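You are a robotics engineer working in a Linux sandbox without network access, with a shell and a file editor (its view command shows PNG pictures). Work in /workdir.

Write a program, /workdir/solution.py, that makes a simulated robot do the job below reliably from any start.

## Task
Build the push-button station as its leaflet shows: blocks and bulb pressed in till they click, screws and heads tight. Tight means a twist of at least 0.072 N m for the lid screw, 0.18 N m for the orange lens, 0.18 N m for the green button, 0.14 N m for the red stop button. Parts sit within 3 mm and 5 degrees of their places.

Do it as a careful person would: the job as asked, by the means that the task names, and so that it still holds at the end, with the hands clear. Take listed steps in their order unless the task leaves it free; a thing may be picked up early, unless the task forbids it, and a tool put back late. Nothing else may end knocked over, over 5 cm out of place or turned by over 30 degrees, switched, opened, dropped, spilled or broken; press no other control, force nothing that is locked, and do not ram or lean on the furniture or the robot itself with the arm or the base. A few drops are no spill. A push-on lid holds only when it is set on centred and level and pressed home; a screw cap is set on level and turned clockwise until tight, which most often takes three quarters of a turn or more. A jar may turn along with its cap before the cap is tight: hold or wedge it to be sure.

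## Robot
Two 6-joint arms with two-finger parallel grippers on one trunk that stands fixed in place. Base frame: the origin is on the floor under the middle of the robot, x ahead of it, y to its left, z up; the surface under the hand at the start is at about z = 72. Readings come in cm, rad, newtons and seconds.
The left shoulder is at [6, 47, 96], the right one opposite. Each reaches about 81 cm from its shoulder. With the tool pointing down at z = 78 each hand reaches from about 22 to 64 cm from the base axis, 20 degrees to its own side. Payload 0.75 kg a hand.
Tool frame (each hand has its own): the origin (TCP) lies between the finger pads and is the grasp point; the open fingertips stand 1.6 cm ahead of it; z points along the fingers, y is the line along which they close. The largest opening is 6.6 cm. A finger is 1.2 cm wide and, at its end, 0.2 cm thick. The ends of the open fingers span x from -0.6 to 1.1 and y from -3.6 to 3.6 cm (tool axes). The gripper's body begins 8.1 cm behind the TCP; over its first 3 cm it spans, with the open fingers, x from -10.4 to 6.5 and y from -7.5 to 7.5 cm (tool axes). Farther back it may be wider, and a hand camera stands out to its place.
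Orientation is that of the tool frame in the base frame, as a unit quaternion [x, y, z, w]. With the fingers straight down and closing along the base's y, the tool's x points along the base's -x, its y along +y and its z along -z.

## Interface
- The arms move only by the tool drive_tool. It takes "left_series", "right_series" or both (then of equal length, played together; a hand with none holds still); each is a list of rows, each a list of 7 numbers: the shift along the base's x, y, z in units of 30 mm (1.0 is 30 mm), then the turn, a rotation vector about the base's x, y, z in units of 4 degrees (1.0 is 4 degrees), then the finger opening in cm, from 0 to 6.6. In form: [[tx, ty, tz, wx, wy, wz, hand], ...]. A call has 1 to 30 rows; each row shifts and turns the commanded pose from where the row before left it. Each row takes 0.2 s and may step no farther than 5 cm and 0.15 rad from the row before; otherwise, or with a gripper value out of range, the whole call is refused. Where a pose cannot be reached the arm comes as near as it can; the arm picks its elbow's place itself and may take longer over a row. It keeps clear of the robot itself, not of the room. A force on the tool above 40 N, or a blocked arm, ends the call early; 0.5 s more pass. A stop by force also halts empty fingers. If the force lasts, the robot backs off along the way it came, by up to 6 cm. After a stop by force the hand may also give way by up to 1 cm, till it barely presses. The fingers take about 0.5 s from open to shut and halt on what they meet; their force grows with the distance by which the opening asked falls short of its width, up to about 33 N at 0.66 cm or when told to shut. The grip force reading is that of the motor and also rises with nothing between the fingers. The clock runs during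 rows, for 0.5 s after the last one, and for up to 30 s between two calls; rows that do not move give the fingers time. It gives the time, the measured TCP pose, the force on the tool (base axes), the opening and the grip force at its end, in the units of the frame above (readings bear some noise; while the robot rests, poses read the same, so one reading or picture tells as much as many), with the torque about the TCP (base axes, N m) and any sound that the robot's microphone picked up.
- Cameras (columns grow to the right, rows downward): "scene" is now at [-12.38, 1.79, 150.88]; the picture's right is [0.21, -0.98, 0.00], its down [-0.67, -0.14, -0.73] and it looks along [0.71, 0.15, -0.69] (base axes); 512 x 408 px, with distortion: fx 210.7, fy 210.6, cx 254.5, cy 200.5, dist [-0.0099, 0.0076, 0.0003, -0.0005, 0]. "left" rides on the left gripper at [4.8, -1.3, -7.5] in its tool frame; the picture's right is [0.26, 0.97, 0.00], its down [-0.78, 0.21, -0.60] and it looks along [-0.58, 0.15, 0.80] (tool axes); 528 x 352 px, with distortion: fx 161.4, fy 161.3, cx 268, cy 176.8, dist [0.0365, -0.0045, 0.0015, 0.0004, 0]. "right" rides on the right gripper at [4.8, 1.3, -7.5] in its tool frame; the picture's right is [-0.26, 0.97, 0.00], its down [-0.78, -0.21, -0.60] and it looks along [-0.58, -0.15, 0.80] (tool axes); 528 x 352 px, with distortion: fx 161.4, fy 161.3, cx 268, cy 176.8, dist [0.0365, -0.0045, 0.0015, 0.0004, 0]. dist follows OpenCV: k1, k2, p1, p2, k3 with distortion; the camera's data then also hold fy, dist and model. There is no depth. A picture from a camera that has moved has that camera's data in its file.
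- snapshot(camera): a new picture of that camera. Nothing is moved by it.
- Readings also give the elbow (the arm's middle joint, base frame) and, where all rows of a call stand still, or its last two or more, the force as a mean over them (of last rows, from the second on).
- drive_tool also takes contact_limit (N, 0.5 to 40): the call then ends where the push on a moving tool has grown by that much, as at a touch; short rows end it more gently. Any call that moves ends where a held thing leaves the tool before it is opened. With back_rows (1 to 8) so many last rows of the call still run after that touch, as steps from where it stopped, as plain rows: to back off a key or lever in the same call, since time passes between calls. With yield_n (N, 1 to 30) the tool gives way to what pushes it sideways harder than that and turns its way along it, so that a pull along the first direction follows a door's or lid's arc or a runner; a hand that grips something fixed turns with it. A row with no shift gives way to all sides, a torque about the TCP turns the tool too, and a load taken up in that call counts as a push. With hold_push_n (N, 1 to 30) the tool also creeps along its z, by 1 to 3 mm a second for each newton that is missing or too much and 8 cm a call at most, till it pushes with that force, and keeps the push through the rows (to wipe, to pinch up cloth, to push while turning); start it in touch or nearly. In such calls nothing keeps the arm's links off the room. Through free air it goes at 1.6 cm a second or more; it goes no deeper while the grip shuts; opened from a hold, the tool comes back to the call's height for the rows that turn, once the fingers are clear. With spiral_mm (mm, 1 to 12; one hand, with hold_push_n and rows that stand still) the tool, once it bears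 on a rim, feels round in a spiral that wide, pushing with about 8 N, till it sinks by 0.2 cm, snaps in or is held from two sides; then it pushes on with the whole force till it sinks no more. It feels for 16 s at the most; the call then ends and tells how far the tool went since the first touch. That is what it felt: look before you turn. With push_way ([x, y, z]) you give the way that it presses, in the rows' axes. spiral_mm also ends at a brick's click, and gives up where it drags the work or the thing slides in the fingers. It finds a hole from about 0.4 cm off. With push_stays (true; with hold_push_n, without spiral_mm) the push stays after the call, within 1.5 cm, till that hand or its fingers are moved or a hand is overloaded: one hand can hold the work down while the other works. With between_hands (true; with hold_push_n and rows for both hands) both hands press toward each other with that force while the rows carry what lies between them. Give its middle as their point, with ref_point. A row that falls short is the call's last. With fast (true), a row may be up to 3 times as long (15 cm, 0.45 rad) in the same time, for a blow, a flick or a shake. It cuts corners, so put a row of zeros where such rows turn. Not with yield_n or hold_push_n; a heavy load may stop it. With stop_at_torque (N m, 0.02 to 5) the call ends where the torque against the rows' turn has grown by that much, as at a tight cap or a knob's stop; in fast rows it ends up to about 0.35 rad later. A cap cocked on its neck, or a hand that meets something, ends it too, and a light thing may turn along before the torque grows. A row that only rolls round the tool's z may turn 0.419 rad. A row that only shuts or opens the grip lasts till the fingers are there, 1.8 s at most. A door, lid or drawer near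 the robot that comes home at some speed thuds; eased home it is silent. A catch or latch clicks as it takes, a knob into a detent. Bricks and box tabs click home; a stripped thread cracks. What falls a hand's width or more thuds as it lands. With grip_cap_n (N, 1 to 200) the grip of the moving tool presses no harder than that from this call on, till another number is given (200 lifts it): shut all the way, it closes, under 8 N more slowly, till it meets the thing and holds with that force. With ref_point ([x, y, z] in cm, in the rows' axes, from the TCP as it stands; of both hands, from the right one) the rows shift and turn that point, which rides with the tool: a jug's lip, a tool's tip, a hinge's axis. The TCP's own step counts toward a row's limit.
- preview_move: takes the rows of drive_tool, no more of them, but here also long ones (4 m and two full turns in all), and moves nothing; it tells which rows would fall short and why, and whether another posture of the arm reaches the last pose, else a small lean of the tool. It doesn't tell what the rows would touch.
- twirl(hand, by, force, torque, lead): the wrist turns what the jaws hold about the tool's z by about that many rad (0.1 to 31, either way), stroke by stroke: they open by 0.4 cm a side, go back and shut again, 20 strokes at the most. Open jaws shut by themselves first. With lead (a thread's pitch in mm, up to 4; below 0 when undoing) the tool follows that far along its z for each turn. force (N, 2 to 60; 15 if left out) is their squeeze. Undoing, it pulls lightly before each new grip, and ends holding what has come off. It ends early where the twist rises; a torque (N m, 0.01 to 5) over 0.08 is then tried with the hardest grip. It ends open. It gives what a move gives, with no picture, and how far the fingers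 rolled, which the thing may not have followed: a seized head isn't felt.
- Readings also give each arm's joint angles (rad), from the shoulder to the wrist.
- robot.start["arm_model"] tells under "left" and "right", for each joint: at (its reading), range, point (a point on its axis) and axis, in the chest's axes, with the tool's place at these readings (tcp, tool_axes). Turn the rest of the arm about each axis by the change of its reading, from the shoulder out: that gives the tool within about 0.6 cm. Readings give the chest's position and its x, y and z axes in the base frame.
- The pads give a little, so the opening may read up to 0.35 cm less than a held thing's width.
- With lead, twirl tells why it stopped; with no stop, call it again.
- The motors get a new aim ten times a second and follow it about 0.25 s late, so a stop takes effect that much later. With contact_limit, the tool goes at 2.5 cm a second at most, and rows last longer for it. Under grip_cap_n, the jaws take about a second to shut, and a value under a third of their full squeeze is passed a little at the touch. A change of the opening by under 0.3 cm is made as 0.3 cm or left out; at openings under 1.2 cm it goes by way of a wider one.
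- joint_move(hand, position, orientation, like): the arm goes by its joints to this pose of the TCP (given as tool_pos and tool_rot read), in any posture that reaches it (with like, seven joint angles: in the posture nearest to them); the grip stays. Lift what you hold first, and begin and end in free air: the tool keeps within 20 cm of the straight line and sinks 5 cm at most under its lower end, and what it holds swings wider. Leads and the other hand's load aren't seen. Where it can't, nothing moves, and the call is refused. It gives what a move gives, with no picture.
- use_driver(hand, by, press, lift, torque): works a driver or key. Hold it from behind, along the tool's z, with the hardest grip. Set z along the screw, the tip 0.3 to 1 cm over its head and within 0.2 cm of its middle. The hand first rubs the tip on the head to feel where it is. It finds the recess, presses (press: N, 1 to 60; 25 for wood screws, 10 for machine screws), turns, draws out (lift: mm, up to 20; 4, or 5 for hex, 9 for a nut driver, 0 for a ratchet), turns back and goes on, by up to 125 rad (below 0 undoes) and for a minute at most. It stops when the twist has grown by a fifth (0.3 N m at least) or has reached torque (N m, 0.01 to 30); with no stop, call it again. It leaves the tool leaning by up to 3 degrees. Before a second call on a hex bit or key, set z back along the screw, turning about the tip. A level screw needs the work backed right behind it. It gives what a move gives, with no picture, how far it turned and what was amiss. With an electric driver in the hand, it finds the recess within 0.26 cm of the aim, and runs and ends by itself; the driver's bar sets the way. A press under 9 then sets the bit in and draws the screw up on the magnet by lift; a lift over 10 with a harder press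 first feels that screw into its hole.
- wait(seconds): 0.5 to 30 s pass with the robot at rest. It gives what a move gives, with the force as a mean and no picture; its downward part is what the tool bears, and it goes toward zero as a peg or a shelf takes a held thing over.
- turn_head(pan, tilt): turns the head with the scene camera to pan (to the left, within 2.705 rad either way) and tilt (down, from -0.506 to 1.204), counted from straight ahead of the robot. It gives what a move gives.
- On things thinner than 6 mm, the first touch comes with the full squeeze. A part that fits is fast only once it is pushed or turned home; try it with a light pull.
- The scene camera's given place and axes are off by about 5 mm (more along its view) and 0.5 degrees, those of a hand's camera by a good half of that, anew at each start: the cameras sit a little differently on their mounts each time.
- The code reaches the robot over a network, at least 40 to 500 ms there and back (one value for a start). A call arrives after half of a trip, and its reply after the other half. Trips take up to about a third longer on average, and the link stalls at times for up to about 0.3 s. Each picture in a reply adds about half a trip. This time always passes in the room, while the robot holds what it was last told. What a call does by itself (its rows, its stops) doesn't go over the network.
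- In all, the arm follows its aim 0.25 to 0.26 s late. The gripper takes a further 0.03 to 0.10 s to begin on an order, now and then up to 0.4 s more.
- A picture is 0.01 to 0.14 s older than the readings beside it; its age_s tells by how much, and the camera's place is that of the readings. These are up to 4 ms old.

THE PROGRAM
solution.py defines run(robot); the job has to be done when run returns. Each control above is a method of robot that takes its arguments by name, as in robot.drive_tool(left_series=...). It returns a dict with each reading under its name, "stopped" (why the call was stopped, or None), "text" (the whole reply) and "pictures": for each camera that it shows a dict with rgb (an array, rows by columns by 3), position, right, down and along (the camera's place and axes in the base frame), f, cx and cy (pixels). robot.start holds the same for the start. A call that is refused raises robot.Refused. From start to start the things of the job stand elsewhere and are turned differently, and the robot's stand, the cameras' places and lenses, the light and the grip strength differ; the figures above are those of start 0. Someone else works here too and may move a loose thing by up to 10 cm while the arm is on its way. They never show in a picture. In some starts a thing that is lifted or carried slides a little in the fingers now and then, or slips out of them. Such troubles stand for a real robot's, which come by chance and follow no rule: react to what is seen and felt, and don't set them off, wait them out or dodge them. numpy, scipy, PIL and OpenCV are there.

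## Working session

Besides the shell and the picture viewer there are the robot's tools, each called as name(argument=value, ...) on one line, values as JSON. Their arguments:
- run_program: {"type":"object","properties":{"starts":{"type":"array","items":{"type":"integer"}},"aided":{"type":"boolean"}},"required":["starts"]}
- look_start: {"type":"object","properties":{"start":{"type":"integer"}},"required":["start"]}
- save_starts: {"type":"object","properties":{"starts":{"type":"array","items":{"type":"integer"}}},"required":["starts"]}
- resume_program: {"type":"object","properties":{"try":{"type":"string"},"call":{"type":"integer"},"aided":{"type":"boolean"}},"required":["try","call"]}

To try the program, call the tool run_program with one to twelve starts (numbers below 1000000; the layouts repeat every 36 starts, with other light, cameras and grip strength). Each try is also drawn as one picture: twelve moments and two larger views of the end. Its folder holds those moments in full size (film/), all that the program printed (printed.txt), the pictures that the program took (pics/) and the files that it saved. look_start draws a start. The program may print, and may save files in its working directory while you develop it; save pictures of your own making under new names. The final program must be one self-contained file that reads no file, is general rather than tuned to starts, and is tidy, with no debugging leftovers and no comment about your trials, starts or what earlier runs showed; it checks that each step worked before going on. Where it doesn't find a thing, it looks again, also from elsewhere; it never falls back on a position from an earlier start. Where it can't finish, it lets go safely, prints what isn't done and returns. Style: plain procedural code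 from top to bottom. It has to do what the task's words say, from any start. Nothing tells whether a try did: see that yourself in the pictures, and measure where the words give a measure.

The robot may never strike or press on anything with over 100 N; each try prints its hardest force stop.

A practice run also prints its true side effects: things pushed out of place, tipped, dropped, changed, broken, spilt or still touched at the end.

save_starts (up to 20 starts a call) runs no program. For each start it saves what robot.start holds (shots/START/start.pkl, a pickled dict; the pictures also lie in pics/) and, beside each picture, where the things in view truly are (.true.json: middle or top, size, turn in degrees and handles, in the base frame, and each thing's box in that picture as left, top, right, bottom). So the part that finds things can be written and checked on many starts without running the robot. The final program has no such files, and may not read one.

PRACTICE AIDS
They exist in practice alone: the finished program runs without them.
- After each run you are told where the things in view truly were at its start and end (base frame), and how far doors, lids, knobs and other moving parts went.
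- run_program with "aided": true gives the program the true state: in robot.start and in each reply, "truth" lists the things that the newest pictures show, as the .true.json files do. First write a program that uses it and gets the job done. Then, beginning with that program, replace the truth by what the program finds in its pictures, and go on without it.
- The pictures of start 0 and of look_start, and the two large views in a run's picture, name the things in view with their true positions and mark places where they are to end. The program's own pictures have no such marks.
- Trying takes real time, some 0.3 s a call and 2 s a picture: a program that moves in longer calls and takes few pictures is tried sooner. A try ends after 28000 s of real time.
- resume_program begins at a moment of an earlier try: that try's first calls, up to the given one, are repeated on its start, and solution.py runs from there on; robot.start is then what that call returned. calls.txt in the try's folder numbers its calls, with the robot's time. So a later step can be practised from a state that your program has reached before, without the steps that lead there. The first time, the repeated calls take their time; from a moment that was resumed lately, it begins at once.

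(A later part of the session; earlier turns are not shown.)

```bash
cd /workdir && cat src/10_geometry.py src/20_shapes.py src/25_kit.py src/27_parts.py
```

```text
# ---------------------------------------------------------------- poses and arm geometry

X, Y, Z = np.eye(3)
DOWN = np.diag([-1.0, 1.0, -1.0])
SIDE = {"left": 1.0, "right": -1.0}
UPPER_ARM, FOREARM, HAND = np.array([5.955, 0.0, 30.0]), 30.0, 19.975
JOINT_LOW = np.array([-3.054, -1.815, 0.035, -3.054, -1.832, -3.054])
JOINT_HIGH = np.array([3.054, 1.2217, 3.106, 3.054, 2.199, 3.054])


def unit(v):
    return np.asarray(v, float) / (np.linalg.norm(v, axis=-1, keepdims=True) + 1e-12)


def rot_x(a):
    return np.array([[1, 0, 0], [0, cos(a), -sin(a)], [0, sin(a), cos(a)]])


def rot_y(a):
    return np.array([[cos(a), 0, sin(a)], [0, 1, 0], [-sin(a), 0, cos(a)]])


def rot_z(a):
    return np.array([[cos(a), -sin(a), 0], [sin(a), cos(a), 0], [0, 0, 1]])


def rot(vector):
    return cv2.Rodrigues(np.asarray(vector, float))[0]


def rot_vector(R):
    return Rotation.from_matrix(R).as_rotvec()


def pose(R=np.eye(3), p=(0, 0, 0)):
    T = np.eye(4)
    T[:3, :3], T[:3, 3] = R, p
    return T


def shift(p):
    return pose(p=p)


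def standing(x, y, z, yaw=0.0):
    return pose(rot_z(yaw), (x, y, z))


def yaw_of(T):
    return atan2(T[1, 0], T[0, 0])


def levelled(T, z):
    return standing(*T[:2, 3], z, yaw_of(T))


def inverse(T):
    return pose(T[:3, :3].T, -T[:3, :3].T @ T[:3, 3])


def apply(T, points):
    """Points moved by a pose, or by each of a stack of poses."""
    return np.asarray(points, float) @ np.swapaxes(T[..., :3, :3], -1, -2) + (T[:3, 3] if T.ndim == 2 else T[:, None, :3, 3])


def nudge(T, step):
    """T shifted by step[:3] and turned about its own origin by step[3:]."""
    return pose(rot(step[3:]) @ T[:3, :3], T[:3, 3] + step[:3])


def difference(A, B):
    """The step that nudges B onto A."""
    return np.r_[A[:3, 3] - B[:3, 3], rot_vector(A[:3, :3] @ B[:3, :3].T)]


def shoulder(hand):
    return np.array([6.0, 47.0 * SIDE[hand], 96.0])


def arm_chain(hand, q):
    """The tool pose, and the axis and a point of each joint."""
    way = -SIDE[hand]
    waist = rot_z(way * q[0])
    elbow = shoulder(hand) + waist @ rot_y(q[1]) @ UPPER_ARM
    forearm = waist @ rot_y(q[1] + q[2]) @ rot_z(way * q[3])
    wrist = elbow + FOREARM * forearm[:, 2]
    tool = forearm @ rot_y(q[4]) @ rot_z(way * q[5])
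    axes = [way * Z, waist[:, 1], waist[:, 1], way * forearm[:, 2], forearm[:, 1], way * tool[:, 2]]
    points = [shoulder(hand), shoulder(hand), elbow, wrist, wrist, wrist]
    return pose(tool, wrist + HAND * tool[:, 2]), np.array(axes), np.array(points)


def forward(hand, q):
    return arm_chain(hand, q)[0]


def jacobian(hand, q):
    T, axes, points = arm_chain(hand, q)
    return np.vstack([np.cross(axes, T[:3, 3] - points).T, axes.T])


def joints_for(hand, T):
    """Joint angles (elbow up, wrist bent down) for one or many tool poses; beyond reach the arm is straight."""
    way, upper, bend = -SIDE[hand], hypot(UPPER_ARM[0], UPPER_ARM[2]), atan2(UPPER_ARM[0], UPPER_ARM[2])
    x, y, z = np.moveaxis(T[..., :3, 3] - HAND * T[..., :3, 2] - shoulder(hand), -1, 0)
    fold = np.arccos(np.clip((x * x + y * y + z * z - upper ** 2 - FOREARM ** 2) / (2 * upper * FOREARM), -1, 1))
    heading = np.arctan2(y, x)
    lean = np.arctan2(np.hypot(x, y), z) - np.arctan2(FOREARM * np.sin(fold), upper + FOREARM * np.cos(fold))
    cos_h, sin_h, cos_p, sin_p = (f(a)[..., None] for a in (heading, lean + fold) for f in (np.cos, np.sin))
    outward = cos_h * T[..., 0, :3] + sin_h * T[..., 1, :3]
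    under = cos_p * outward - sin_p * T[..., 2, :3]
    aside = cos_h * T[..., 1, :3] - sin_h * T[..., 0, :3]
    along = sin_p * outward + cos_p * T[..., 2, :3]
    return np.stack([way * heading, lean - bend, fold + bend, way * np.arctan2(aside[..., 2], under[..., 2]),
                     np.arccos(along[..., 2].clip(-1, 1)), way * np.arctan2(along[..., 1], -along[..., 0])], axis=-1)
# ---------------------------------------------------------------- shapes
# A shape has "edges" (rows of point, direction, the two face normals, sharpness and length)
# and "solids" (convex bodies, as their corners and their face planes).

def edge_rows(a, b, normal_1, normal_2, sharp, spacing):
    a, b = np.asarray(a, float), np.asarray(b, float)
    length = np.linalg.norm(b - a)
    count = max(1, round(length / spacing))
    points = a + np.outer((np.arange(count) + 0.5) / count, b - a)
    return np.c_[points, np.tile(np.r_[unit(b - a), normal_1, normal_2, sharp, length / count], (count, 1))]


def join(*shapes):
    return {"edges": np.vstack([s["edges"] for s in shapes]), "solids": [b for s in shapes for b in s["solids"]]}


def moved(shape, T):
    edges, R = shape["edges"].copy(), T[:3, :3]
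    edges[:, :12] = (edges[:, :12].reshape(-1, 3) @ R.T).reshape(-1, 12)
    edges[:, :3] += T[:3, 3]
    back = inverse(T)
    return {"edges": edges, "solids": [(apply(T, corners), planes @ back) for corners, planes in shape["solids"]]}


def detail(shape, point, radius):
    """A shape with only those of its edges that lie near a point."""
    return {**shape, "edges": shape["edges"][np.linalg.norm(shape["edges"][:, :3] - point, axis=1) < radius]}


def hull(corners):
    """A convex body without edges: it only hides things and stands in the way."""
    found = ConvexHull(corners)
    planes = np.unique(found.equations.round(5), axis=0)
    return {"edges": np.zeros((0, 14)), "solids": [(found.points[found.vertices], planes)]}


def filler(xs, ys, zs):
    return hull([(x, y, z) for x in xs for y in ys for z in zs])


def rectangle(xs, ys):
    return [(xs[0], ys[0]), (xs[1], ys[0]), (xs[1], ys[1]), (xs[0], ys[1])]


def circle(x, y, radius, count=24):
    return [(x + radius * cos(2 * pi * k / count), y + radius * sin(2 * pi * k / count)) for k in range(count)]


def marking(outline, z, spacing=0.3, closed=True):
    """A line that is seen from above."""
    pairs = zip(outline, outline[1:] + outline[:1] * closed)
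    return {"edges": np.vstack([edge_rows((*a, z), (*b, z), Z, Z, 1, spacing) for a, b in pairs]), "solids": []}


def prism(outline, zs, spacing=0.25):
    """The edges of an upright body with an anticlockwise outline."""
    points = np.c_[outline, np.zeros(len(outline))]
    following = np.roll(points, -1, axis=0)
    normals = unit(np.cross(following - points, Z))
    rows = []
    for k, (a, b) in enumerate(zip(points, following)):
        rows += [edge_rows(a + zs[0] * Z, b + zs[0] * Z, normals[k], -Z, 1, spacing),
                 edge_rows(a + zs[1] * Z, b + zs[1] * Z, normals[k], Z, 1, spacing),
                 edge_rows(a + zs[0] * Z, a + zs[1] * Z, normals[k], normals[k - 1], 1, spacing)]
    return {"edges": np.vstack(rows), "solids": []}


def box(xs, ys, zs, spacing=0.25):
    return join(prism(rectangle(xs, ys), zs, spacing), filler(xs, ys, zs))


def lathe(profile, sharp=(), count=32, spacing=0.15):
    """A convex turned body from (radius, z) pairs, bottom to top; sharp lists the rims that show as lines."""
    profile = np.array(profile, float)
    steps = np.diff(profile, axis=0)
    slopes = np.vstack([[0, -1], unit(np.c_[steps[:, 1], -steps[:, 0]]), [0, 1]])
    half = pi / count
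    ahead, behind = rot_z(half), rot_z(-half)
    points = np.c_[profile[:, 0] * (1 + half ** 2 / 3), 0 * profile[:, 0], profile[:, 1]]
    normals = np.c_[slopes[:, 0], 0 * slopes[:, 0], slopes[:, 1]]
    rows = [edge_rows(behind @ p, ahead @ p, normals[k], normals[k + 1], k in sharp, 9) for k, p in enumerate(points)]
    rows += [edge_rows(ahead @ a, ahead @ b, n, ahead @ ahead @ n, 0, spacing)
             for a, b, n in zip(points, points[1:], normals[1:])]
    wedge = {"edges": np.vstack(rows), "solids": []}
    body = hull([(*xy, z) for radius, z in profile for xy in circle(0, 0, radius, 12)])
    return join(body, *[moved(wedge, pose(rot_z(2 * half * k))) for k in range(count)])
# ---------------------------------------------------------------- the kit and the gripper (cm)
# Each part has its origin in the middle of its foot, z up and x away from the robot, as it sits in the station.

TABLE, BOARD_TOP = 72.0, 72.9
PITCH, SCREW_SPAN, SEAT_FLOOR, CASE_TOP, LID_TOP, COLLAR_TOP, TOWER_TOP = 4.6, 7.8, 1.1, 3.46, 2.88, 3.86, 3.28
RING, SHANK, SCREW_LENGTH = 0.18, 3.62, 3.98


def block_shape(*extras):
    outline = [(-1.89, 0), (1.89, 0), (1.89, 2.14), (0.89, 2.14), (0.89, TOWER_TOP), (-0.89, TOWER_TOP),
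               (-0.89, 2.14), (-1.89, 2.14)]
    return join(moved(prism(outline, (-0.89, 0.89)), pose(rot_x(pi / 2))),
                filler((-1.89, 1.89), (-0.89, 0.89), (0, 2.14)), filler((-0.89, 0.89), (-0.89, 0.89), (2, TOWER_TOP)),
                *extras)


def case_shape():
    shapes = [box((-5.44, 5.44), (-11.44, 11.44), (0, 0.63), 0.5), filler((-1, 1), (8.8, 10.6), (0.8, 3)),
              filler((-2.3, 2.3), (-6.7, 6.7), (0, 1.45)), prism(rectangle((-2.9, 2.9), (-8.8, 8.8)), (0.63, CASE_TOP), 0.5)]
    for side in (1, -1):
        shapes += [filler((2.3 * side, 2.9 * side), (-6.7, 6.7), (0, 3.85)),
                   filler((-2.9, 2.9), (6.7 * side, 8.8 * side), (0, CASE_TOP)),
                   filler((-2, 2), (6.4 * side, 6.7 * side), (3.2, 3.85)),
                   marking(circle(0, SCREW_SPAN * side, 0.28, 10), CASE_TOP)]
    for y in (-PITCH, 0, PITCH):
        shapes += [marking(rectangle((-a, a), (y - b, y + b)), 1.53, 0.4) for a, b in ((1.92, 0.95), (2.17, 1.19))]
    return join(*shapes)


def lid_shape():
    collar = join(lathe([(1.09, LID_TOP), (1.09, COLLAR_TOP)], (0,), 24, 0.3), marking(circle(0, 0, 0.76), COLLAR_TOP))
    return join(box((-2.9, 2.9), (-8.8, 8.8), (0, LID_TOP), 0.5),
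                *[moved(collar, shift(y * Y)) for y in (-PITCH, 0, PITCH)],
                *[marking(circle(0, y, 0.29, 10), LID_TOP) for y in (-SCREW_SPAN, SCREW_SPAN)])


def plate_shape():
    rim, bore = circle(0, 0, 1.56, 40), circle(0, 0, 1.13, 40)
    ring = [hull([(*line[k - j], z) for line in (rim, bore) for j in (0, 2, 4) for z in (0, RING)]) for k in range(0, 40, 4)]
    return join(box((-2.89, -1.76), (-1.53, 1.53), (0, 0.84), 0.2), filler((-1.76, -1.2), (-1.53, 1.53), (0, 0.14)), *ring,
                marking(rim[-15:] + rim[:16], RING, closed=False), marking(bore, RING),
                *[marking([(-1.2, 1.05 * side), (-1.2, 1.53 * side), (-1.76, 1.53 * side)], 0.14, 0.2, False)
                  for side in (1, -1)])


def fingers(gap):
    return join(*[moved(FINGER, np.diag([1.0, side, 1, 1]) @ shift(gap / 2 * Y)) for side in (1, -1)])


BOARD = join(marking(rectangle((-16.4, 16.4), (-36.88, 36.88)), 0, 1.0), filler((-16.5, 16.5), (-37, 37), (-0.9, -0.01)),
             box((-0.48, 2.5), (-23, -15), (0, 2.38), 0.5))
CASE, LID, PLATE = case_shape(), lid_shape(), plate_shape()
RIBS = join(*[marking([(-2.7, y + aside), (-1.4, y + aside)], LID_TOP + 0.05, closed=False)
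              for y in (-PITCH, 0, PITCH) for aside in (-1.72, 1.72)])
SWITCH_BLOCK = block_shape(box((-0.29, 0.29), (-0.29, 0.29), (TOWER_TOP, 3.78)))
LAMP_BLOCK = block_shape(marking(circle(0, 0, 0.49, 16), TOWER_TOP))
BULB = join(lathe([(0.6, 1.05), (0.59, 2.13), (0.36, 2.56)], (0, 2), 24), lathe([(0.44, 0), (0.44, 1.05)], (), 24))
SCREW = join(lathe([(0.42, SHANK), (0.42, 3.9), (0.35, SCREW_LENGTH)], (), 24), lathe([(0.23, 0), (0.23, SHANK)], (), 16))
LENS = join(lathe([(1.46, 1.18), (1.43, 2.04), (0.9, 2.55), (0.3, 2.7)], (0,)), lathe([(1.48, 0), (1.48, 1.18)]))
GREEN_BUTTON = join(lathe([(1.5, 1.12), (1.5, 1.45)], (0,)), lathe([(1.1, 1.45), (1.1, 1.84)], (1,)),
                    lathe([(1.5, 0), (1.5, 1.12)]))
STOP_BUTTON = join(lathe([(1.48, 1.53), (1.88, 1.74), (1.88, 2.46), (1.3, 2.8), (0.3, 2.88)], (0,)),
                   lathe([(1.48, 0), (1.48, 1.53)]))
SCREWDRIVER = join(lathe([(0.68, 10.2), (1.12, 10.5), (1.32, 11.0), (1.26, 12.72)], (3,), 24, 0.3),
                   lathe([(1.65, 18.9), (1.6, 19.65), (1.2, 20.2), (0.5, 20.4)], (0,), 24, 0.3),
                   lathe([(1.26, 12.72), (1.55, 14.3), (1.62, 15.5), (1.65, 18.9)], (), 24, 0.5),
                   lathe([(0.05, 0), (0.2, 0.35), (0.21, 1.45)], (), 12), lathe([(0.25, 1.45), (0.25, 10.2)], (), 12, 0.4))

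SCREW_HOLES = np.array([(1, -16.8, 3), (1, -21.2, 3)])
BULB_HOLDER = filler((-7.5, -4.5), (15.7, 18.7), (0, 0.8))
LABEL = filler((-16.3, -14.8), (-5.8, 5.8), (-0.2, 0.1))
LEAFLET = moved(marking(rectangle((0, 30), (-21, 21)), 0, 1.0), pose(rot_y(radians(-60)), 0.5 * Z))
EASEL = join(*[filler((x - 0.5, 19), (-21.5, 21.5), (0, min(1.75 * x + 5, 27))) for x in np.arange(0, 15, 2.5)])
DECK = filler((-20, 19), (-62, 62), (TABLE, 83.4))
DRIVER_BAY = filler((4, 30), (-55, -12), (0, 1))
FIXTURES = join(BOARD, BULB_HOLDER, LABEL)

PAD_X, FINGER_TIP = 0.32, 1.6
FINGER_LINES = [((0.81, 0, 1.6), (-0.17, 0, 1.6)), ((-0.17, -0.01, 1.6), (-2.52, 0.646, -4.986)),
                ((0.825, 0.227, 1.587), (1.828, 2.365, -3.386)), ((0.214, 0.206, -0.224), (0.984, 0.622, -4.282)),
                ((-1.643, 0.729, -5.591), (1.649, 0.757, -5.576))]
FINGER = join({"edges": np.vstack([edge_rows(a, b, X, -X, 1, 0.12) for a, b in FINGER_LINES]), "solids": []},
              hull([(0.9, -0.06, 1.66), (-0.27, -0.06, 1.66), (0.9, 0.28, 1.66), (-0.27, 0.28, 1.66), (2.15, 0.5, -4),
                    (1.95, 2.55, -3.7), (-2.75, 0.62, -5.4), (-2.5, 2.7, -5.4), (-1.9, 2.5, -3.6), (2, 0.65, -5.6)]),
              hull([(x, y, z) for x, z in ((1.9, -3.7), (2.8, -4.6), (2.85, -5.4), (2.2, -7.5), (-2.2, -7.5), (-2.6, -5.4))
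                    for y in (0.55, 2.8)]))
RAIL = filler((-2, 1.5), (-8, 8), (-9, -6.7))
MOUNT = {"left": pose(rot_z(radians(75.16)) @ rot_x(radians(-36.62)), (4.93, -1.35, -7.43)),
         "right": pose(rot_z(radians(104.84)) @ rot_x(radians(-36.64)), (4.86, 1.16, -7.48))}
# ---------------------------------------------------------------- the parts

def kind(shape, tinted, rests, turns, entry, proud, grips, steady=2, bites=(0.5, 0.28)):
    """A kind of part.

    tinted: how many of its solids carry its colour. rests: the sides that it can rest on, each as its own upward
    direction; it may be put down on the first steady ones. turns: in how many turns it looks the same.
    entry: how high over its place it meets the rim. proud: how high it may stand before it is pressed or screwed home.
    grips: for each the middle, the closing axis, the width and a cost. bites: how far the fingertips reach past that middle.
    """
    corners = np.vstack([corners for corners, _ in shape["solids"]])
    middle = (corners.min(0) + corners.max(0)) / 2
    return {"shape": shape, "paint": [(solid[0], k < tinted) for k, solid in enumerate(shape["solids"])],
            "rests": unit(rests), "steady": steady, "turns": turns, "entry": entry, "proud": proud, "grips": grips,
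            "corners": corners, "middle": middle, "radius": np.linalg.norm(corners - middle, axis=1).max(),
            "bites": bites, "creep": 0.11, "lying height": 0.55 * np.ptp(corners, axis=0).min()}


def block_kind(shape, height):
    grips = [((0, 0, 2.95), X, 1.78, 0), ((0, 0, 2.3), Y, 1.78, 0), ((0, 0, 1.2), Y, 1.78, 0.2), ((0, 0, 1.2), X, 3.78, 0.2),
             ((1.55, 0, 1.07), Z, 2.14, 0.8), ((0, 0, height / 2), Z, height, 0.5)]
    for side in (1, -1):
        diagonals = [((1.89, 0, 0), (-1.89, 0, 2.14)), ((1.89, 0, 0), (-0.89, 0, TOWER_TOP)), ((1.89, 0.89, 1.2), (-1.89, -0.89, 1.2))]
        grips += [((a + b) / 2, unit(a - b), np.linalg.norm(a - b) - 0.1, 3) for a, b in np.multiply(diagonals, (side, 1, 1))]
    return {**kind(shape, 2, [Z, Y, X], 2, 0.43, 0.24, grips), "margin": 0.2}


def head_kind(shape, tinted, height, width, lean):
    head = kind(shape, tinted, [Z, X + lean * Z, -Z], ROUND, 0.8, 0.45, [((0, 0, height), Y, width, 0)])
    head["paint"].append((np.c_[circle(0, 0, 1.05, 12), np.zeros(12)], True))
    return head


ROUND = 24
LAMP, SWITCH = block_kind(LAMP_BLOCK, TOWER_TOP), block_kind(SWITCH_BLOCK, 3.78)
PILOT_BULB = kind(BULB, 1, [X, Z], ROUND, 0.85, 0.66, [((0, 0, 1.75), Y, 1.18, 0)], 1)
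COVER = kind(LID, 1, [Z], 1, 0.39, 0.05, [((0, 0, 3.6), axis, 2.18, 0) for axis in (X, Y)])
LID_SCREW = kind(SCREW, 2, [X + 0.055 * Z], ROUND, SHANK, 0.8, [((0, 0, 3.8), Y, 0.86, 0), ((0.18, 0, 3.62), Y, 0.86, 1)])
LEGEND = kind(PLATE, 12, [Z, X, -Z - 0.2 * X], 1, 0.98, 0.1,
              [((-2.33, 0, 0.7), Y, 3.06, 0), ((-2.33, 0, 0.2), Y, 3.06, 0.2)]
              + [((-2.33, y, 0.8), X, 1.13, 0.5 + abs(y)) for y in (-1, 0, 1)])
GREY_LEGEND = {**LEGEND, "paint": LEGEND["paint"] + [(np.c_[rectangle((-2.7, -1.95), (-1.4, 1.4)), [0.85] * 4], False)]}
FACE = CASE_TOP + LID_TOP

KIT = {
    "white lamp block": {**LAMP, "colour": "white", "place": (0, PITCH, SEAT_FLOOR)},
    "green switch block": {**SWITCH, "colour": "green", "place": (0, 0, SEAT_FLOOR)},
    "red switch block": {**SWITCH, "colour": "red", "place": (0, -PITCH, SEAT_FLOOR)},
    "bulb": {**PILOT_BULB, "colour": "cream", "place": (0, PITCH, SEAT_FLOOR + TOWER_TOP - 0.85)},
    "lid": {**COVER, "colour": "yellow", "place": (0, 0, CASE_TOP)},
    "right screw": {**LID_SCREW, "colour": "steel", "place": (0, -SCREW_SPAN, FACE - SHANK)},
    "left screw": {**LID_SCREW, "colour": "steel", "place": (0, SCREW_SPAN, FACE - SHANK)},
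    "black plate": {**GREY_LEGEND, "colour": "black", "place": (0, 0, FACE)},
    "white plate": {**GREY_LEGEND, "colour": "white", "place": (0, PITCH, FACE)},
    "red plate": {**LEGEND, "colour": "red", "place": (0, -PITCH, FACE)},
    "green button": {**head_kind(GREEN_BUTTON, 2, 0.9, 3.0, 0), "colour": "green", "place": (0, 0, FACE + RING)},
    "orange lens": {**head_kind(LENS, 1, 1.2, 2.96, 0), "colour": "orange", "place": (0, PITCH, FACE + RING)},
    "red stop button": {**head_kind(STOP_BUTTON, 1, 2.1, 3.76, 0.23), "colour": "red", "place": (0, -PITCH, FACE + RING)},
}
DRIVER = kind(SCREWDRIVER, 2, [X + 0.059 * Z], ROUND, 0.3, 0, [((0, 0, 17), Y, 3.27, 0)], bites=(1.2,))
PARTS = {**KIT, "screwdriver": {**DRIVER, "colour": "red", "creep": 0.25}}
SCREWS, PLATES = ["right screw", "left screw"], ["black plate", "white plate", "red plate"]
USUAL_SPOTS = {"right screw": SCREW_HOLES, "left screw": SCREW_HOLES, "screwdriver": [(9, -24.5, 1.2)]}
SNAPS = ["white lamp block", "green switch block", "red switch block", "bulb"]

# For what is screwed in: the twist that is asked for, the height of the fingertips over the foot, and the width there.
HEADS = {"green button": (0.18, 0.95, 3.0), "orange lens": (0.18, 1.0, 2.96), "red stop button": (0.14, 1.85, 3.76)}
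THREADS = {**HEADS, **dict.fromkeys(SCREWS, (0.072, 3.72, 0.86))}

STATION = {"shape": join(CASE, *[moved(part["shape"], shift(part["place"])) for part in KIT.values()]),
           "bites": (0.5, 0.28), "grips": [((0, y, 2.6), X, 5.8, 0) for y in (-7, 7)]}
```

```bash
cd /workdir && cat src/40_arm.py src/45_room.py src/70_planning.py
```

```text
# ---------------------------------------------------------------- the arms: readings, errors and fine motion
# An arm's "errors" are the shift (3) and tilt (2) of its base, its joint offsets (6) and its camera's offset (6).

ERROR_SPREAD = np.r_[0.5, 0.5, 0.4, np.radians([0.5, 0.5, 0.8, 0.7, 0.7, 3, 3, 3]), 0.3, 0.3, 0.5, np.radians([0.3] * 3)]
FRICTION = np.array([5.2, 12, 7, 2, 3, 5]) / 1000
SAG = np.array([0, 0.40, 0.52, 0.8, 1.0, 0]) / 1000
STIFFNESS = np.array([43, 250, 227, 78, 60, 10.4])


class Setback(Exception):
    """A step did not work and has to be begun again."""


def new_arm(hand):
    return {"hand": hand, "errors": np.zeros(17), "play": np.zeros(6), "opening": 6.6, "aim": None, "synced": False,
            "holds": None, "in hand": None, "as gripped": None, "shunned": []}


def base_of(hand, errors):
    return shift(shoulder(hand) + errors[:3]) @ pose(rot([*errors[3:5], 0])) @ shift(-shoulder(hand))


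def tool_at(hand, errors, q):
    return base_of(hand, errors) @ forward(hand, q + errors[5:11])


def camera_at(hand, errors, q):
    return tool_at(hand, errors, q) @ nudge(MOUNT[hand], errors[11:17])


def tool_pose(arm, q=None):
    """Where the tool truly is at the joint readings q, or now."""
    return tool_at(arm["hand"], arm["errors"], arm["q"] if q is None else q)


def readings_for(arm, T):
    """The joint readings at which the tool truly is at T."""
    return joints_for(arm["hand"], inverse(base_of(arm["hand"], arm["errors"])) @ T) - arm["errors"][5:11]


def blend(hand, angles, T):
    """Joint angles from two noisy readings of them: the angles themselves and a tool pose."""
    trust = 1 / np.r_[[0.012] * 3, [0.0008] * 3]
    rows = np.vstack([jacobian(hand, angles) * trust[:, None], np.eye(6) / 0.0005])
    return angles + np.linalg.lstsq(rows, np.r_[difference(T, forward(hand, angles)) * trust, np.zeros(6)], rcond=None)[0]


def take_readings(cell, reply):
    for hand, arm in cell["arms"].items():
        T = pose(Rotation.from_quat(reply[hand + "_tool_rot"]).as_matrix(), reply[hand + "_tool_pos"])
        arm["q"] = blend(hand, np.array(reply[hand + "_joint angles"])[[0, 1, 3, 4, 5, 6]], T)
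        arm["gap"] = reply[hand + "_finger_gap"]
        arm["force"] = np.array(reply.get(hand + "_mean force", reply[hand + "_wrist_force"]), float)
        arm["moment"] = np.array(reply[hand + "_moment"], float)
    cell["clicks"] += sum("snap" in line or "click" in line for line in reply["text"].split("\n") if line.startswith("heard"))


def rows_between(hand, start, end):
    """Rows that follow the straight line between two sets of joint angles."""
    roll_only = np.abs(end - start)[:5].max() < 1e-6
    count = 1
    while True:
        poses = [forward(hand, start + (end - start) * k / count) for k in range(count + 1)]
        steps = np.array([difference(b, a) for a, b in zip(poses, poses[1:])])
        excess = max(np.linalg.norm(steps[:, :3], axis=1).max() / 4.0,
                     np.linalg.norm(steps[:, 3:], axis=1).max() / (0.4 if roll_only else 0.145))
        if excess <= 1:
            return np.c_[steps[:, :3] / 3, np.degrees(steps[:, 3:]) / 4].tolist()
        count = max(count + 1, int(count * excess))


def drive(cell, arm, aims, opening=None, **limits):
    """Sends the motors through the joint aims. Returns why the arm stopped early, or None."""
    hand, rows = arm["hand"], []
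    if opening is not None:
        arm["opening"] = float(np.clip(opening, 0, 6.6))
    for aim in aims:
        rows += [row + [arm["opening"]] for row in rows_between(hand, arm["aim"], aim)]
        arm["aim"] = aim
    for first in range(0, len(rows), 30):
        reply = cell["robot"].drive_tool(**{hand + "_series": rows[first:first + 30]}, **limits)
        take_readings(cell, reply)
        stop = reply["stopped"] or ("out of reach" if "out of reach" in reply["text"] else None)
        if stop:
            arm["aim"], arm["synced"] = arm["q"].copy(), False
            return stop
    return None


def sag(hand, q):
    """What has to be added to joint aims to bear the arm's own weight."""
    T, axes, points = arm_chain(hand, q)
    return SAG * (axes * np.cross(apply(T, (0.6, 0, -10.5)) - points, Z)).sum(1)


def synchronise(cell, arm):
    """In free air: gives the motors an aim that is known exactly, where the arm is. A straight wrist is bent."""
    aim = arm["q"] + sag(arm["hand"], arm["q"])
    if aim[4] < 0.12:
        aim = np.r_[aim[:3] - 0.15 * Y, 0, 0.4, 0]
    T = forward(arm["hand"], aim)
    try:
        reply = cell["robot"].joint_move(hand=arm["hand"], position=T[:3, 3].tolist(), like=np.insert(aim, 2, 0).tolist(),
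                                         orientation=Rotation.from_matrix(T[:3, :3]).as_quat().tolist())
    except cell["robot"].Refused:
        arm["aim"] = arm["q"].copy() if arm["aim"] is None else arm["aim"]
        return
    take_readings(cell, reply)
    arm["aim"], arm["synced"] = aim, not reply["stopped"]


def send(cell, arm, aims, opening=None):
    stop = drive(cell, arm, aims, opening)
    if stop:
        raise Setback(f"the {arm['hand']} arm stopped: {stop}")


def aims_along(arm, path, push):
    """The joint aims that take an arm through a path of joint readings, against its weight and its friction, as it pushes."""
    aims = []
    for before, q in zip([arm["q"], *path], path):
        arm["play"] = np.clip(arm["play"] + (q - before) / FRICTION, -1, 1)
        aims.append(q + sag(arm["hand"], q) + FRICTION * arm["play"] + bearing(arm, push, q))
    return aims


def follow(cell, arm, path, opening=None, push=np.zeros(3)):
    send(cell, arm, aims_along(arm, path, push), opening)


def glide(cell, arm, T):
    """Takes the tool to T along a straight line, to within some millimetres."""
    start = tool_pose(arm)
    step = difference(T, start)
    count = int(np.linalg.norm(step[:3]) / 1.5 + np.linalg.norm(step[3:]) / 0.14) + 1
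    follow(cell, arm, [readings_for(arm, nudge(start, step * (k + 1) / count)) for k in range(count)])


def shift_command(cell, arm, ways, opening=None):
    """Shifts the commanded pose by each of the ways, all counted from where it is now."""
    command = forward(arm["hand"], arm["aim"])
    send(cell, arm, [joints_for(arm["hand"], shift(way) @ command) for way in ways], opening)


def relax(cell, arm):
    """Takes the strain off the arm, so that it does not spring aside as the fingers open."""
    send(cell, arm, [arm["q"] + sag(arm["hand"], arm["q"])] * 2)
    arm["play"] = np.zeros(6)


def set_fingers(cell, arm, opening, rows=2):
    send(cell, arm, [arm["aim"]] * rows, opening)


def align(cell, arm, T, point, tolerance, up=Z):
    """In free air: comes down onto T again and again, till a point of the tool is over its place.

    Friction and the coarse steps of the motors spoil small corrections. So each try comes the same way,
    from above and from one side, with the same commanded orientation. Returns by how much the point is off.
    """
    hand, q = arm["hand"], readings_for(arm, T)
    aside = unit(np.cross(Z, T[:3, 3] - shoulder(hand)))
    rates = np.linalg.solve(jacobian(hand, q), np.c_[np.r_[-up, 0, 0, 0], np.r_[-aside, 0, 0, 0]])
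    side = 1 if rates[0, 0] * rates[0, 1] >= 0 else -1
    play = (rates @ (1.5, 0.7 * side) / FRICTION).clip(-1, 1)
    command = forward(hand, q + sag(hand, q) + FRICTION * play)
    ways = [2.0 * up, 2.2 * up + 0.8 * side * aside, 2.2 * up + 0.8 * side * aside] + [k * up for k in (2.0, 1.2, 0.7, 0.3, 0)]
    for tries in range(10):
        send(cell, arm, [joints_for(hand, shift(way) @ command) for way in ways])
        arm["play"] = play
        miss = apply(tool_pose(arm), point) - apply(T, point)
        if np.linalg.norm(miss - (miss @ up) * up) < tolerance * (1 + tries / 8) and -0.15 < miss @ up < 0.3:
            break
        if miss @ up > 0.3 and arm["force"] @ up > 14:
            raise Setback(f"the {hand} hand has met something on its way down")
        command = shift(-miss * max(1 - 0.2 * tries, 0.5)) @ command
    return miss


def bears(arm):
    return arm["force"][2] > 4


def lower(cell, arm, point, goal, up=Z, give=0.45, gently=False):
    """Comes down till a point of the tool is level with the goal, or till it bears on something.

    Returns how high above the goal it has stayed.
    """
    height, lost = (apply(tool_pose(arm), point) - goal) @ up, 0
    for _ in range(25):
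        if height < 0.06 or lost > give or (gently and bears(arm)):
            break
        step = np.clip(0.7 * height, 0.14, 0.2 if gently else 0.25 if lost > 0.15 else 0.45)
        shift_command(cell, arm, [-step * up])
        before, height = height, (apply(tool_pose(arm), point) - goal) @ up
        lost = max(0, lost + step - 1.3 * (before - height))
    return height


def bearing(arm, force, q=None):
    """What has to be added to the joint aims for the tool to exert a force (N), at the joint readings q or now."""
    return jacobian(arm["hand"], arm["q"] if q is None else q)[:3].T @ force / 100 / STIFFNESS


def photograph(cell, arm):
    hand = arm["hand"]
    view = view_of(cell["robot"].snapshot(camera=hand)["pictures"][hand])
    view.update(hand=hand, gap=arm["gap"], q=blend(hand, arm["q"], view["camera"] @ inverse(MOUNT[hand])))
    return place_view(view, arm["errors"])


def place_view(view, errors):
    """Puts a hand's picture, and the fingers in it, where they truly were."""
    view["tool"] = tool_at(view["hand"], errors, view["q"])
    view["camera"] = camera_at(view["hand"], errors, view["q"])
    view["solids"] = moved(join(fingers(view["gap"]), RAIL), view["tool"])["solids"]
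    return view
# ---------------------------------------------------------------- what stands in the way
# A relief is a map of the highest thing over each spot of the bench.

MAP_CORNER, MAP_STEP, MAP_SIZE = np.array([10.0, -70.0]), 0.2, (450, 700)
BODY_POINTS = np.array([(x, y, -8.1) for x in np.linspace(-10.4, 6.5, 7) for y in np.linspace(-7.5, 7.5, 6)]
                       + list(product((-10.4, 6.5), (-7.5, 0, 7.5), [-11.1])) + list(product((-5, 5), (-4, 4), [-20])))


def finger_points(gap):
    return np.array([(x, side * (gap / 2 + y), 1.6 - back)
                     for back in (0, 0.3, 0.6, 1, 1.5, 2.1, 2.8, 3.6, 4.6, 6.2) for side in (1, -1)
                     for x in np.linspace(-0.17 - 0.36 * back, 0.81 + 0.28 * back, 3)
                     for y in (0.1 * back, min(0.22 + 0.43 * back, 2.8))])


def solids_of(cell, name):
    shape, T = {"board": FIXTURES, "case": CASE, "leaflet": EASEL}.get(name) or PARTS[name]["shape"], cell["poses"][name]
    back = inverse(T)
    return [(apply(T, corners), planes @ back) for corners, planes in shape["solids"]]


def solids_about(cell, without=()):
    """The solids of the robot's deck and of everything that is known to stand on the bench."""
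    return [solid for name in cell["poses"] if name not in without for solid in solids_of(cell, name)] + DECK["solids"]


def station_shape(cell):
    return join(CASE, *[moved(PARTS[name]["shape"], T) for name, T in cell["fitted"].items()])


def move_station(cell, T):
    """Notes a new pose of the case, and with it of all that is fitted to it."""
    case = levelled(T, BOARD_TOP)
    cell["poses"].update({name: case @ place for name, place in cell["fitted"].items()}, case=case)


def raised(heights, solids):
    """A relief with some more solids on it."""
    added = np.full(MAP_SIZE, TABLE, np.float32)
    for corners, _ in sorted(solids, key=lambda solid: solid[0][:, 2].max()):
        outline = cv2.convexHull(((corners[:, 1::-1] - MAP_CORNER[::-1]) / MAP_STEP * 16).astype(np.int32))
        cv2.fillConvexPoly(added, outline, corners[:, 2].max(), shift=4)
    return np.maximum(heights, added)


def relief(cell, without=()):
    """The relief as it is ("fine") and with a margin ("wide")."""
    fine = raised(TABLE, solids_about(cell, without) + moved(DECK, shift(2.5 * Z))["solids"])
    return {"fine": fine, "wide": cv2.dilate(fine, cv2.getStructuringElement(cv2.MORPH_ELLIPSE, (17, 17)))}


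def height_at(heights, points):
    cells = np.rint((points[..., :2] - MAP_CORNER) / MAP_STEP).astype(int)
    return heights[cells[..., 0].clip(0, MAP_SIZE[0] - 1), cells[..., 1].clip(0, MAP_SIZE[1] - 1)]


def clearance(heights, T, points):
    """How high above a relief the lowest of some points is, for one pose of them or for many."""
    placed = apply(T, points)
    return (placed[..., 2] - height_at(heights, placed)).min(-1)


def travel(cell, arm, T, opening=None):
    """Takes the tool to T by its joints, lifting it and what it holds over all that lies on the way."""
    if not arm["synced"]:
        synchronise(cell, arm)
    start, end = arm["q"], readings_for(arm, T)
    path = np.linspace(start, end, int((np.abs(end - start) / (0.06, 0.06, 0.1, 0.14, 0.12, 0.14)).max()) + 2)
    cloud = [finger_points(arm["gap"]), BODY_POINTS] + ([] if opening is None else [finger_points(opening)])
    if arm["holds"]:
        cloud.append(apply(arm["in hand"], PARTS[arm["holds"]]["shape"]["edges"][::4, :3]))
    room, tools = relief(cell)["wide"], np.array([tool_pose(arm, q) for q in path])
    lifts = np.pad((1.5 - clearance(room, tools, np.vstack(cloud))).clip(0, 15), 1)
    lifts = np.max([lifts[:-2], lifts[1:-1], lifts[2:]], axis=0)
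    lifts = np.minimum(np.maximum.accumulate(lifts), np.maximum.accumulate(lifts[::-1])[::-1])
    path[:, 1] -= lifts / np.linalg.norm((tools[:, :3, 3] - shoulder(arm["hand"]))[:, :2], axis=1)
    follow(cell, arm, [*path, end], opening)
# ---------------------------------------------------------------- planning grips and regrips

def grips_of(part):
    """Every way to hold a part: the tool's poses in the part's frame, the widths gripped and the costs."""
    grips = []
    for middle, axis, width, cost in part["grips"]:
        points = np.array([finger_points(width + 0.15), finger_points(width + 0.8)])
        margins = [[0], [part.get("margin", -1)]]
        for turn, flip, bite in product(np.radians(range(0, 360, 10)), (1, -1), part["bites"]):
            along = rot(turn * axis) @ (np.cross(Y, axis) if axis[2] else -Z)
            R = np.c_[np.cross(flip * axis, along), flip * axis, along]
            G = pose(R, middle - R @ (PAD_X, 0, FINGER_TIP - bite))
            placed = apply(G, points)
            if not any(((placed @ planes[:, :3].T + planes[:, 3]).max(2) < margins).any() for _, planes in part["shape"]["solids"]):
                grips.append((G, width, cost + 1.5 * (part["bites"][0] - bite)))
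    return [np.array(column) for column in zip(*grips)]


def alike(part, T):
    """The poses in which a part looks as it does at T, as far as they matter for gripping it."""
    turns = part["turns"]
    if turns == ROUND and abs(T[2, 2]) < 0.75:
        T, turns = T @ pose(rot_z(atan2(T[2, 1], T[2, 0]))), 2
    return [T @ pose(rot_z(2 * pi * k / turns)) for k in range(turns)]


def posture_cost(q):
    """High where the arm is near its limits or nearly straight in the elbow or the wrist."""
    within = ((q > JOINT_LOW + 0.1) & (q < JOINT_HIGH - (0.1, 0.01, 0.1, 0.1, 0.1, 0.1))).all(-1)
    within &= (q[..., 2] > 0.5) & (np.abs(q[..., 3]) < 2) & (q[..., 4] > 0.22)
    return np.where(within, 6 * (1.05 - q[..., 2]).clip(0) ** 2 + 3 * (0.75 - q[..., 4]).clip(0) ** 2
                    + 30 * (q[..., 1] - 1.18).clip(0) + 0.01 * q[..., 5] ** 2, np.inf)


def holding_costs(arm, room, poses, grips):
    """For each pose of a part and each grip, how awkward it is to take the part or to let it go.

    Poses in which the step has already met a setback count as more awkward.
    """
    tools, widths, _ = grips
    heights = np.einsum("pi,gij->pgj", poses[:, 2, :3], tools[:, :3, :3])
    costs = np.full(heights.shape[:2], np.inf)
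    for width in np.unique(widths):
        p, g = np.nonzero((heights[..., 2] < -0.45) & (np.abs(heights[..., 1]) < 0.6) & (widths == width))
        T = poses[p] @ tools[g]
        cost = posture_cost(readings_for(arm, T)) + 0.4 * np.arccos(-T[:, 2, 2].clip(-1, 1)) ** 2 + 2 * T[:, 2, 1] ** 2
        p, g, T, cost = (column[np.isfinite(cost)] for column in (p, g, T, cost))
        tight = clearance(room["fine"], T, np.vstack([finger_points(width + 0.1), finger_points(width + 0.6)]))
        spread = clearance(room["fine"], T, finger_points(width + 1.5))
        body = clearance(room["wide"], T, BODY_POINTS)
        cost += 4 * (0.15 - tight).clip(0) + 0.3 * (spread < 0) + 0.7 * (1 - body).clip(0) ** 2
        cost += sum(0.6 * (np.abs(T - shunned)[:, :3] < (0.3, 0.3, 0.3, 6)).all((1, 2)) for shunned in arm["shunned"])
        costs[p, g] = np.where((tight > 0) & (body > -1.5), cost, np.inf)
    return costs


def free_spots(cell, room, radius):
    """Bare spots of the bench on which a part can be put down: one handy for each arm and two between them."""
    heights = raised(room["fine"], moved(join(DRIVER_BAY, *cell["lanes"]), cell["poses"]["board"])["solids"])
    points = np.dstack([*(np.indices(MAP_SIZE) * MAP_STEP + MAP_CORNER[:, None, None]), heights])
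    levels = [np.uint8((np.abs(heights - level) < 0.05) & on_bench(cell, points)) for level in (BOARD_TOP, TABLE)]
    space = sum(cv2.distanceTransform(bare, cv2.DIST_L2, 5) for bare in levels) * MAP_STEP - 1.5 * levels[1]
    space, points = space[::5, ::5], points[::5, ::5]
    left, right = (np.linalg.norm((points - shoulder(hand))[..., :2], axis=-1) for hand in SIDE)
    cramped = 4 * (radius + 3.5 - space).clip(0) + 1000 * (space < radius + 0.7)
    spots = []
    for cost in (np.abs(left - 44), np.abs(right - 44), 2 * np.maximum(left, right), 2 * np.maximum(left, right)):
        if cramped.min() < 1000:
            spots.append(points.reshape(-1, 3)[(cost + cramped + 0.05 * np.abs(points[..., 1])).argmin()])
            cramped = cramped + 1000 * (np.linalg.norm(points - spots[-1], axis=-1) < 5)
    return spots


def resting_places(cell, room, part):
    """Poses in which a part can be put down, each with its cost."""
    return [(resting(part, R, spot, spot[2]), 1.5 + 0.3 * k) for spot in free_spots(cell, room, part["radius"])
            for k, up in enumerate(part["rests"][:part["steady"]]) for R in turned_up(part, [up])]


def plan(cell, name, goals):
    """The first move of the easiest way to bring a part to one of the goal poses, with regrips where needed."""
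    part, room = PARTS[name], relief(cell, [name])
    arms, grips = list(cell["arms"].values()), grips_of(part)
    for stops in ([], resting_places(cell, room, part)):
        places = [(cell["poses"][name], np.inf)] + [(T, 0) for T in goals] + stops
        owner, poses = map(np.array, zip(*[(k, T) for k, (place, _) in enumerate(places) for T in alike(part, place)]))
        final = (owner > 0) & (owner <= len(goals))
        costs = np.array([holding_costs(arm, room, poses, grips) for arm in arms]) * (1 + final[:, None])
        costs += 6 * (name in SCREWS) * np.outer(final, np.arccos(-grips[0][:, 2, 2].clip(-1, 1)) ** 2)
        tolls, remaining = np.array([toll for _, toll in places])[owner], np.where(final, 0, np.inf)
        for _ in range(4):
            leaving = costs + remaining[:, None]
            taking = costs + leaving.min(1, keepdims=True) + grips[2]
            best = np.minimum.reduceat(taking.min((0, 2)), np.searchsorted(owner, range(len(places))))
            remaining = np.where(final, 0, best[owner] + tolls)
        if best[0] < 1.7:
            break
    if not np.isfinite(best[0]):
        raise Setback(f"there is no way to take the {name} to its place")
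    first = taking[:, owner == 0]
    hand, start, grip = np.unravel_index(first.argmin(), first.shape)
    end = leaving[hand, :, grip].argmin()
    return {"arm": arms[hand], "from": poses[start], "to": poses[end], "final": final[end], "grip": grips[0][grip],
            "width": grips[1][grip], "cost": best[0]}


def costs_as_held(cell, arm, poses):
    """How awkward it is to bring the held part to each of some poses, as it now sits in the hand."""
    grips = [np.array([inverse(arm["in hand"])]), np.array([arm["gap"]]), None]
    return holding_costs(arm, relief(cell), np.array(poses), grips)[:, 0]
```

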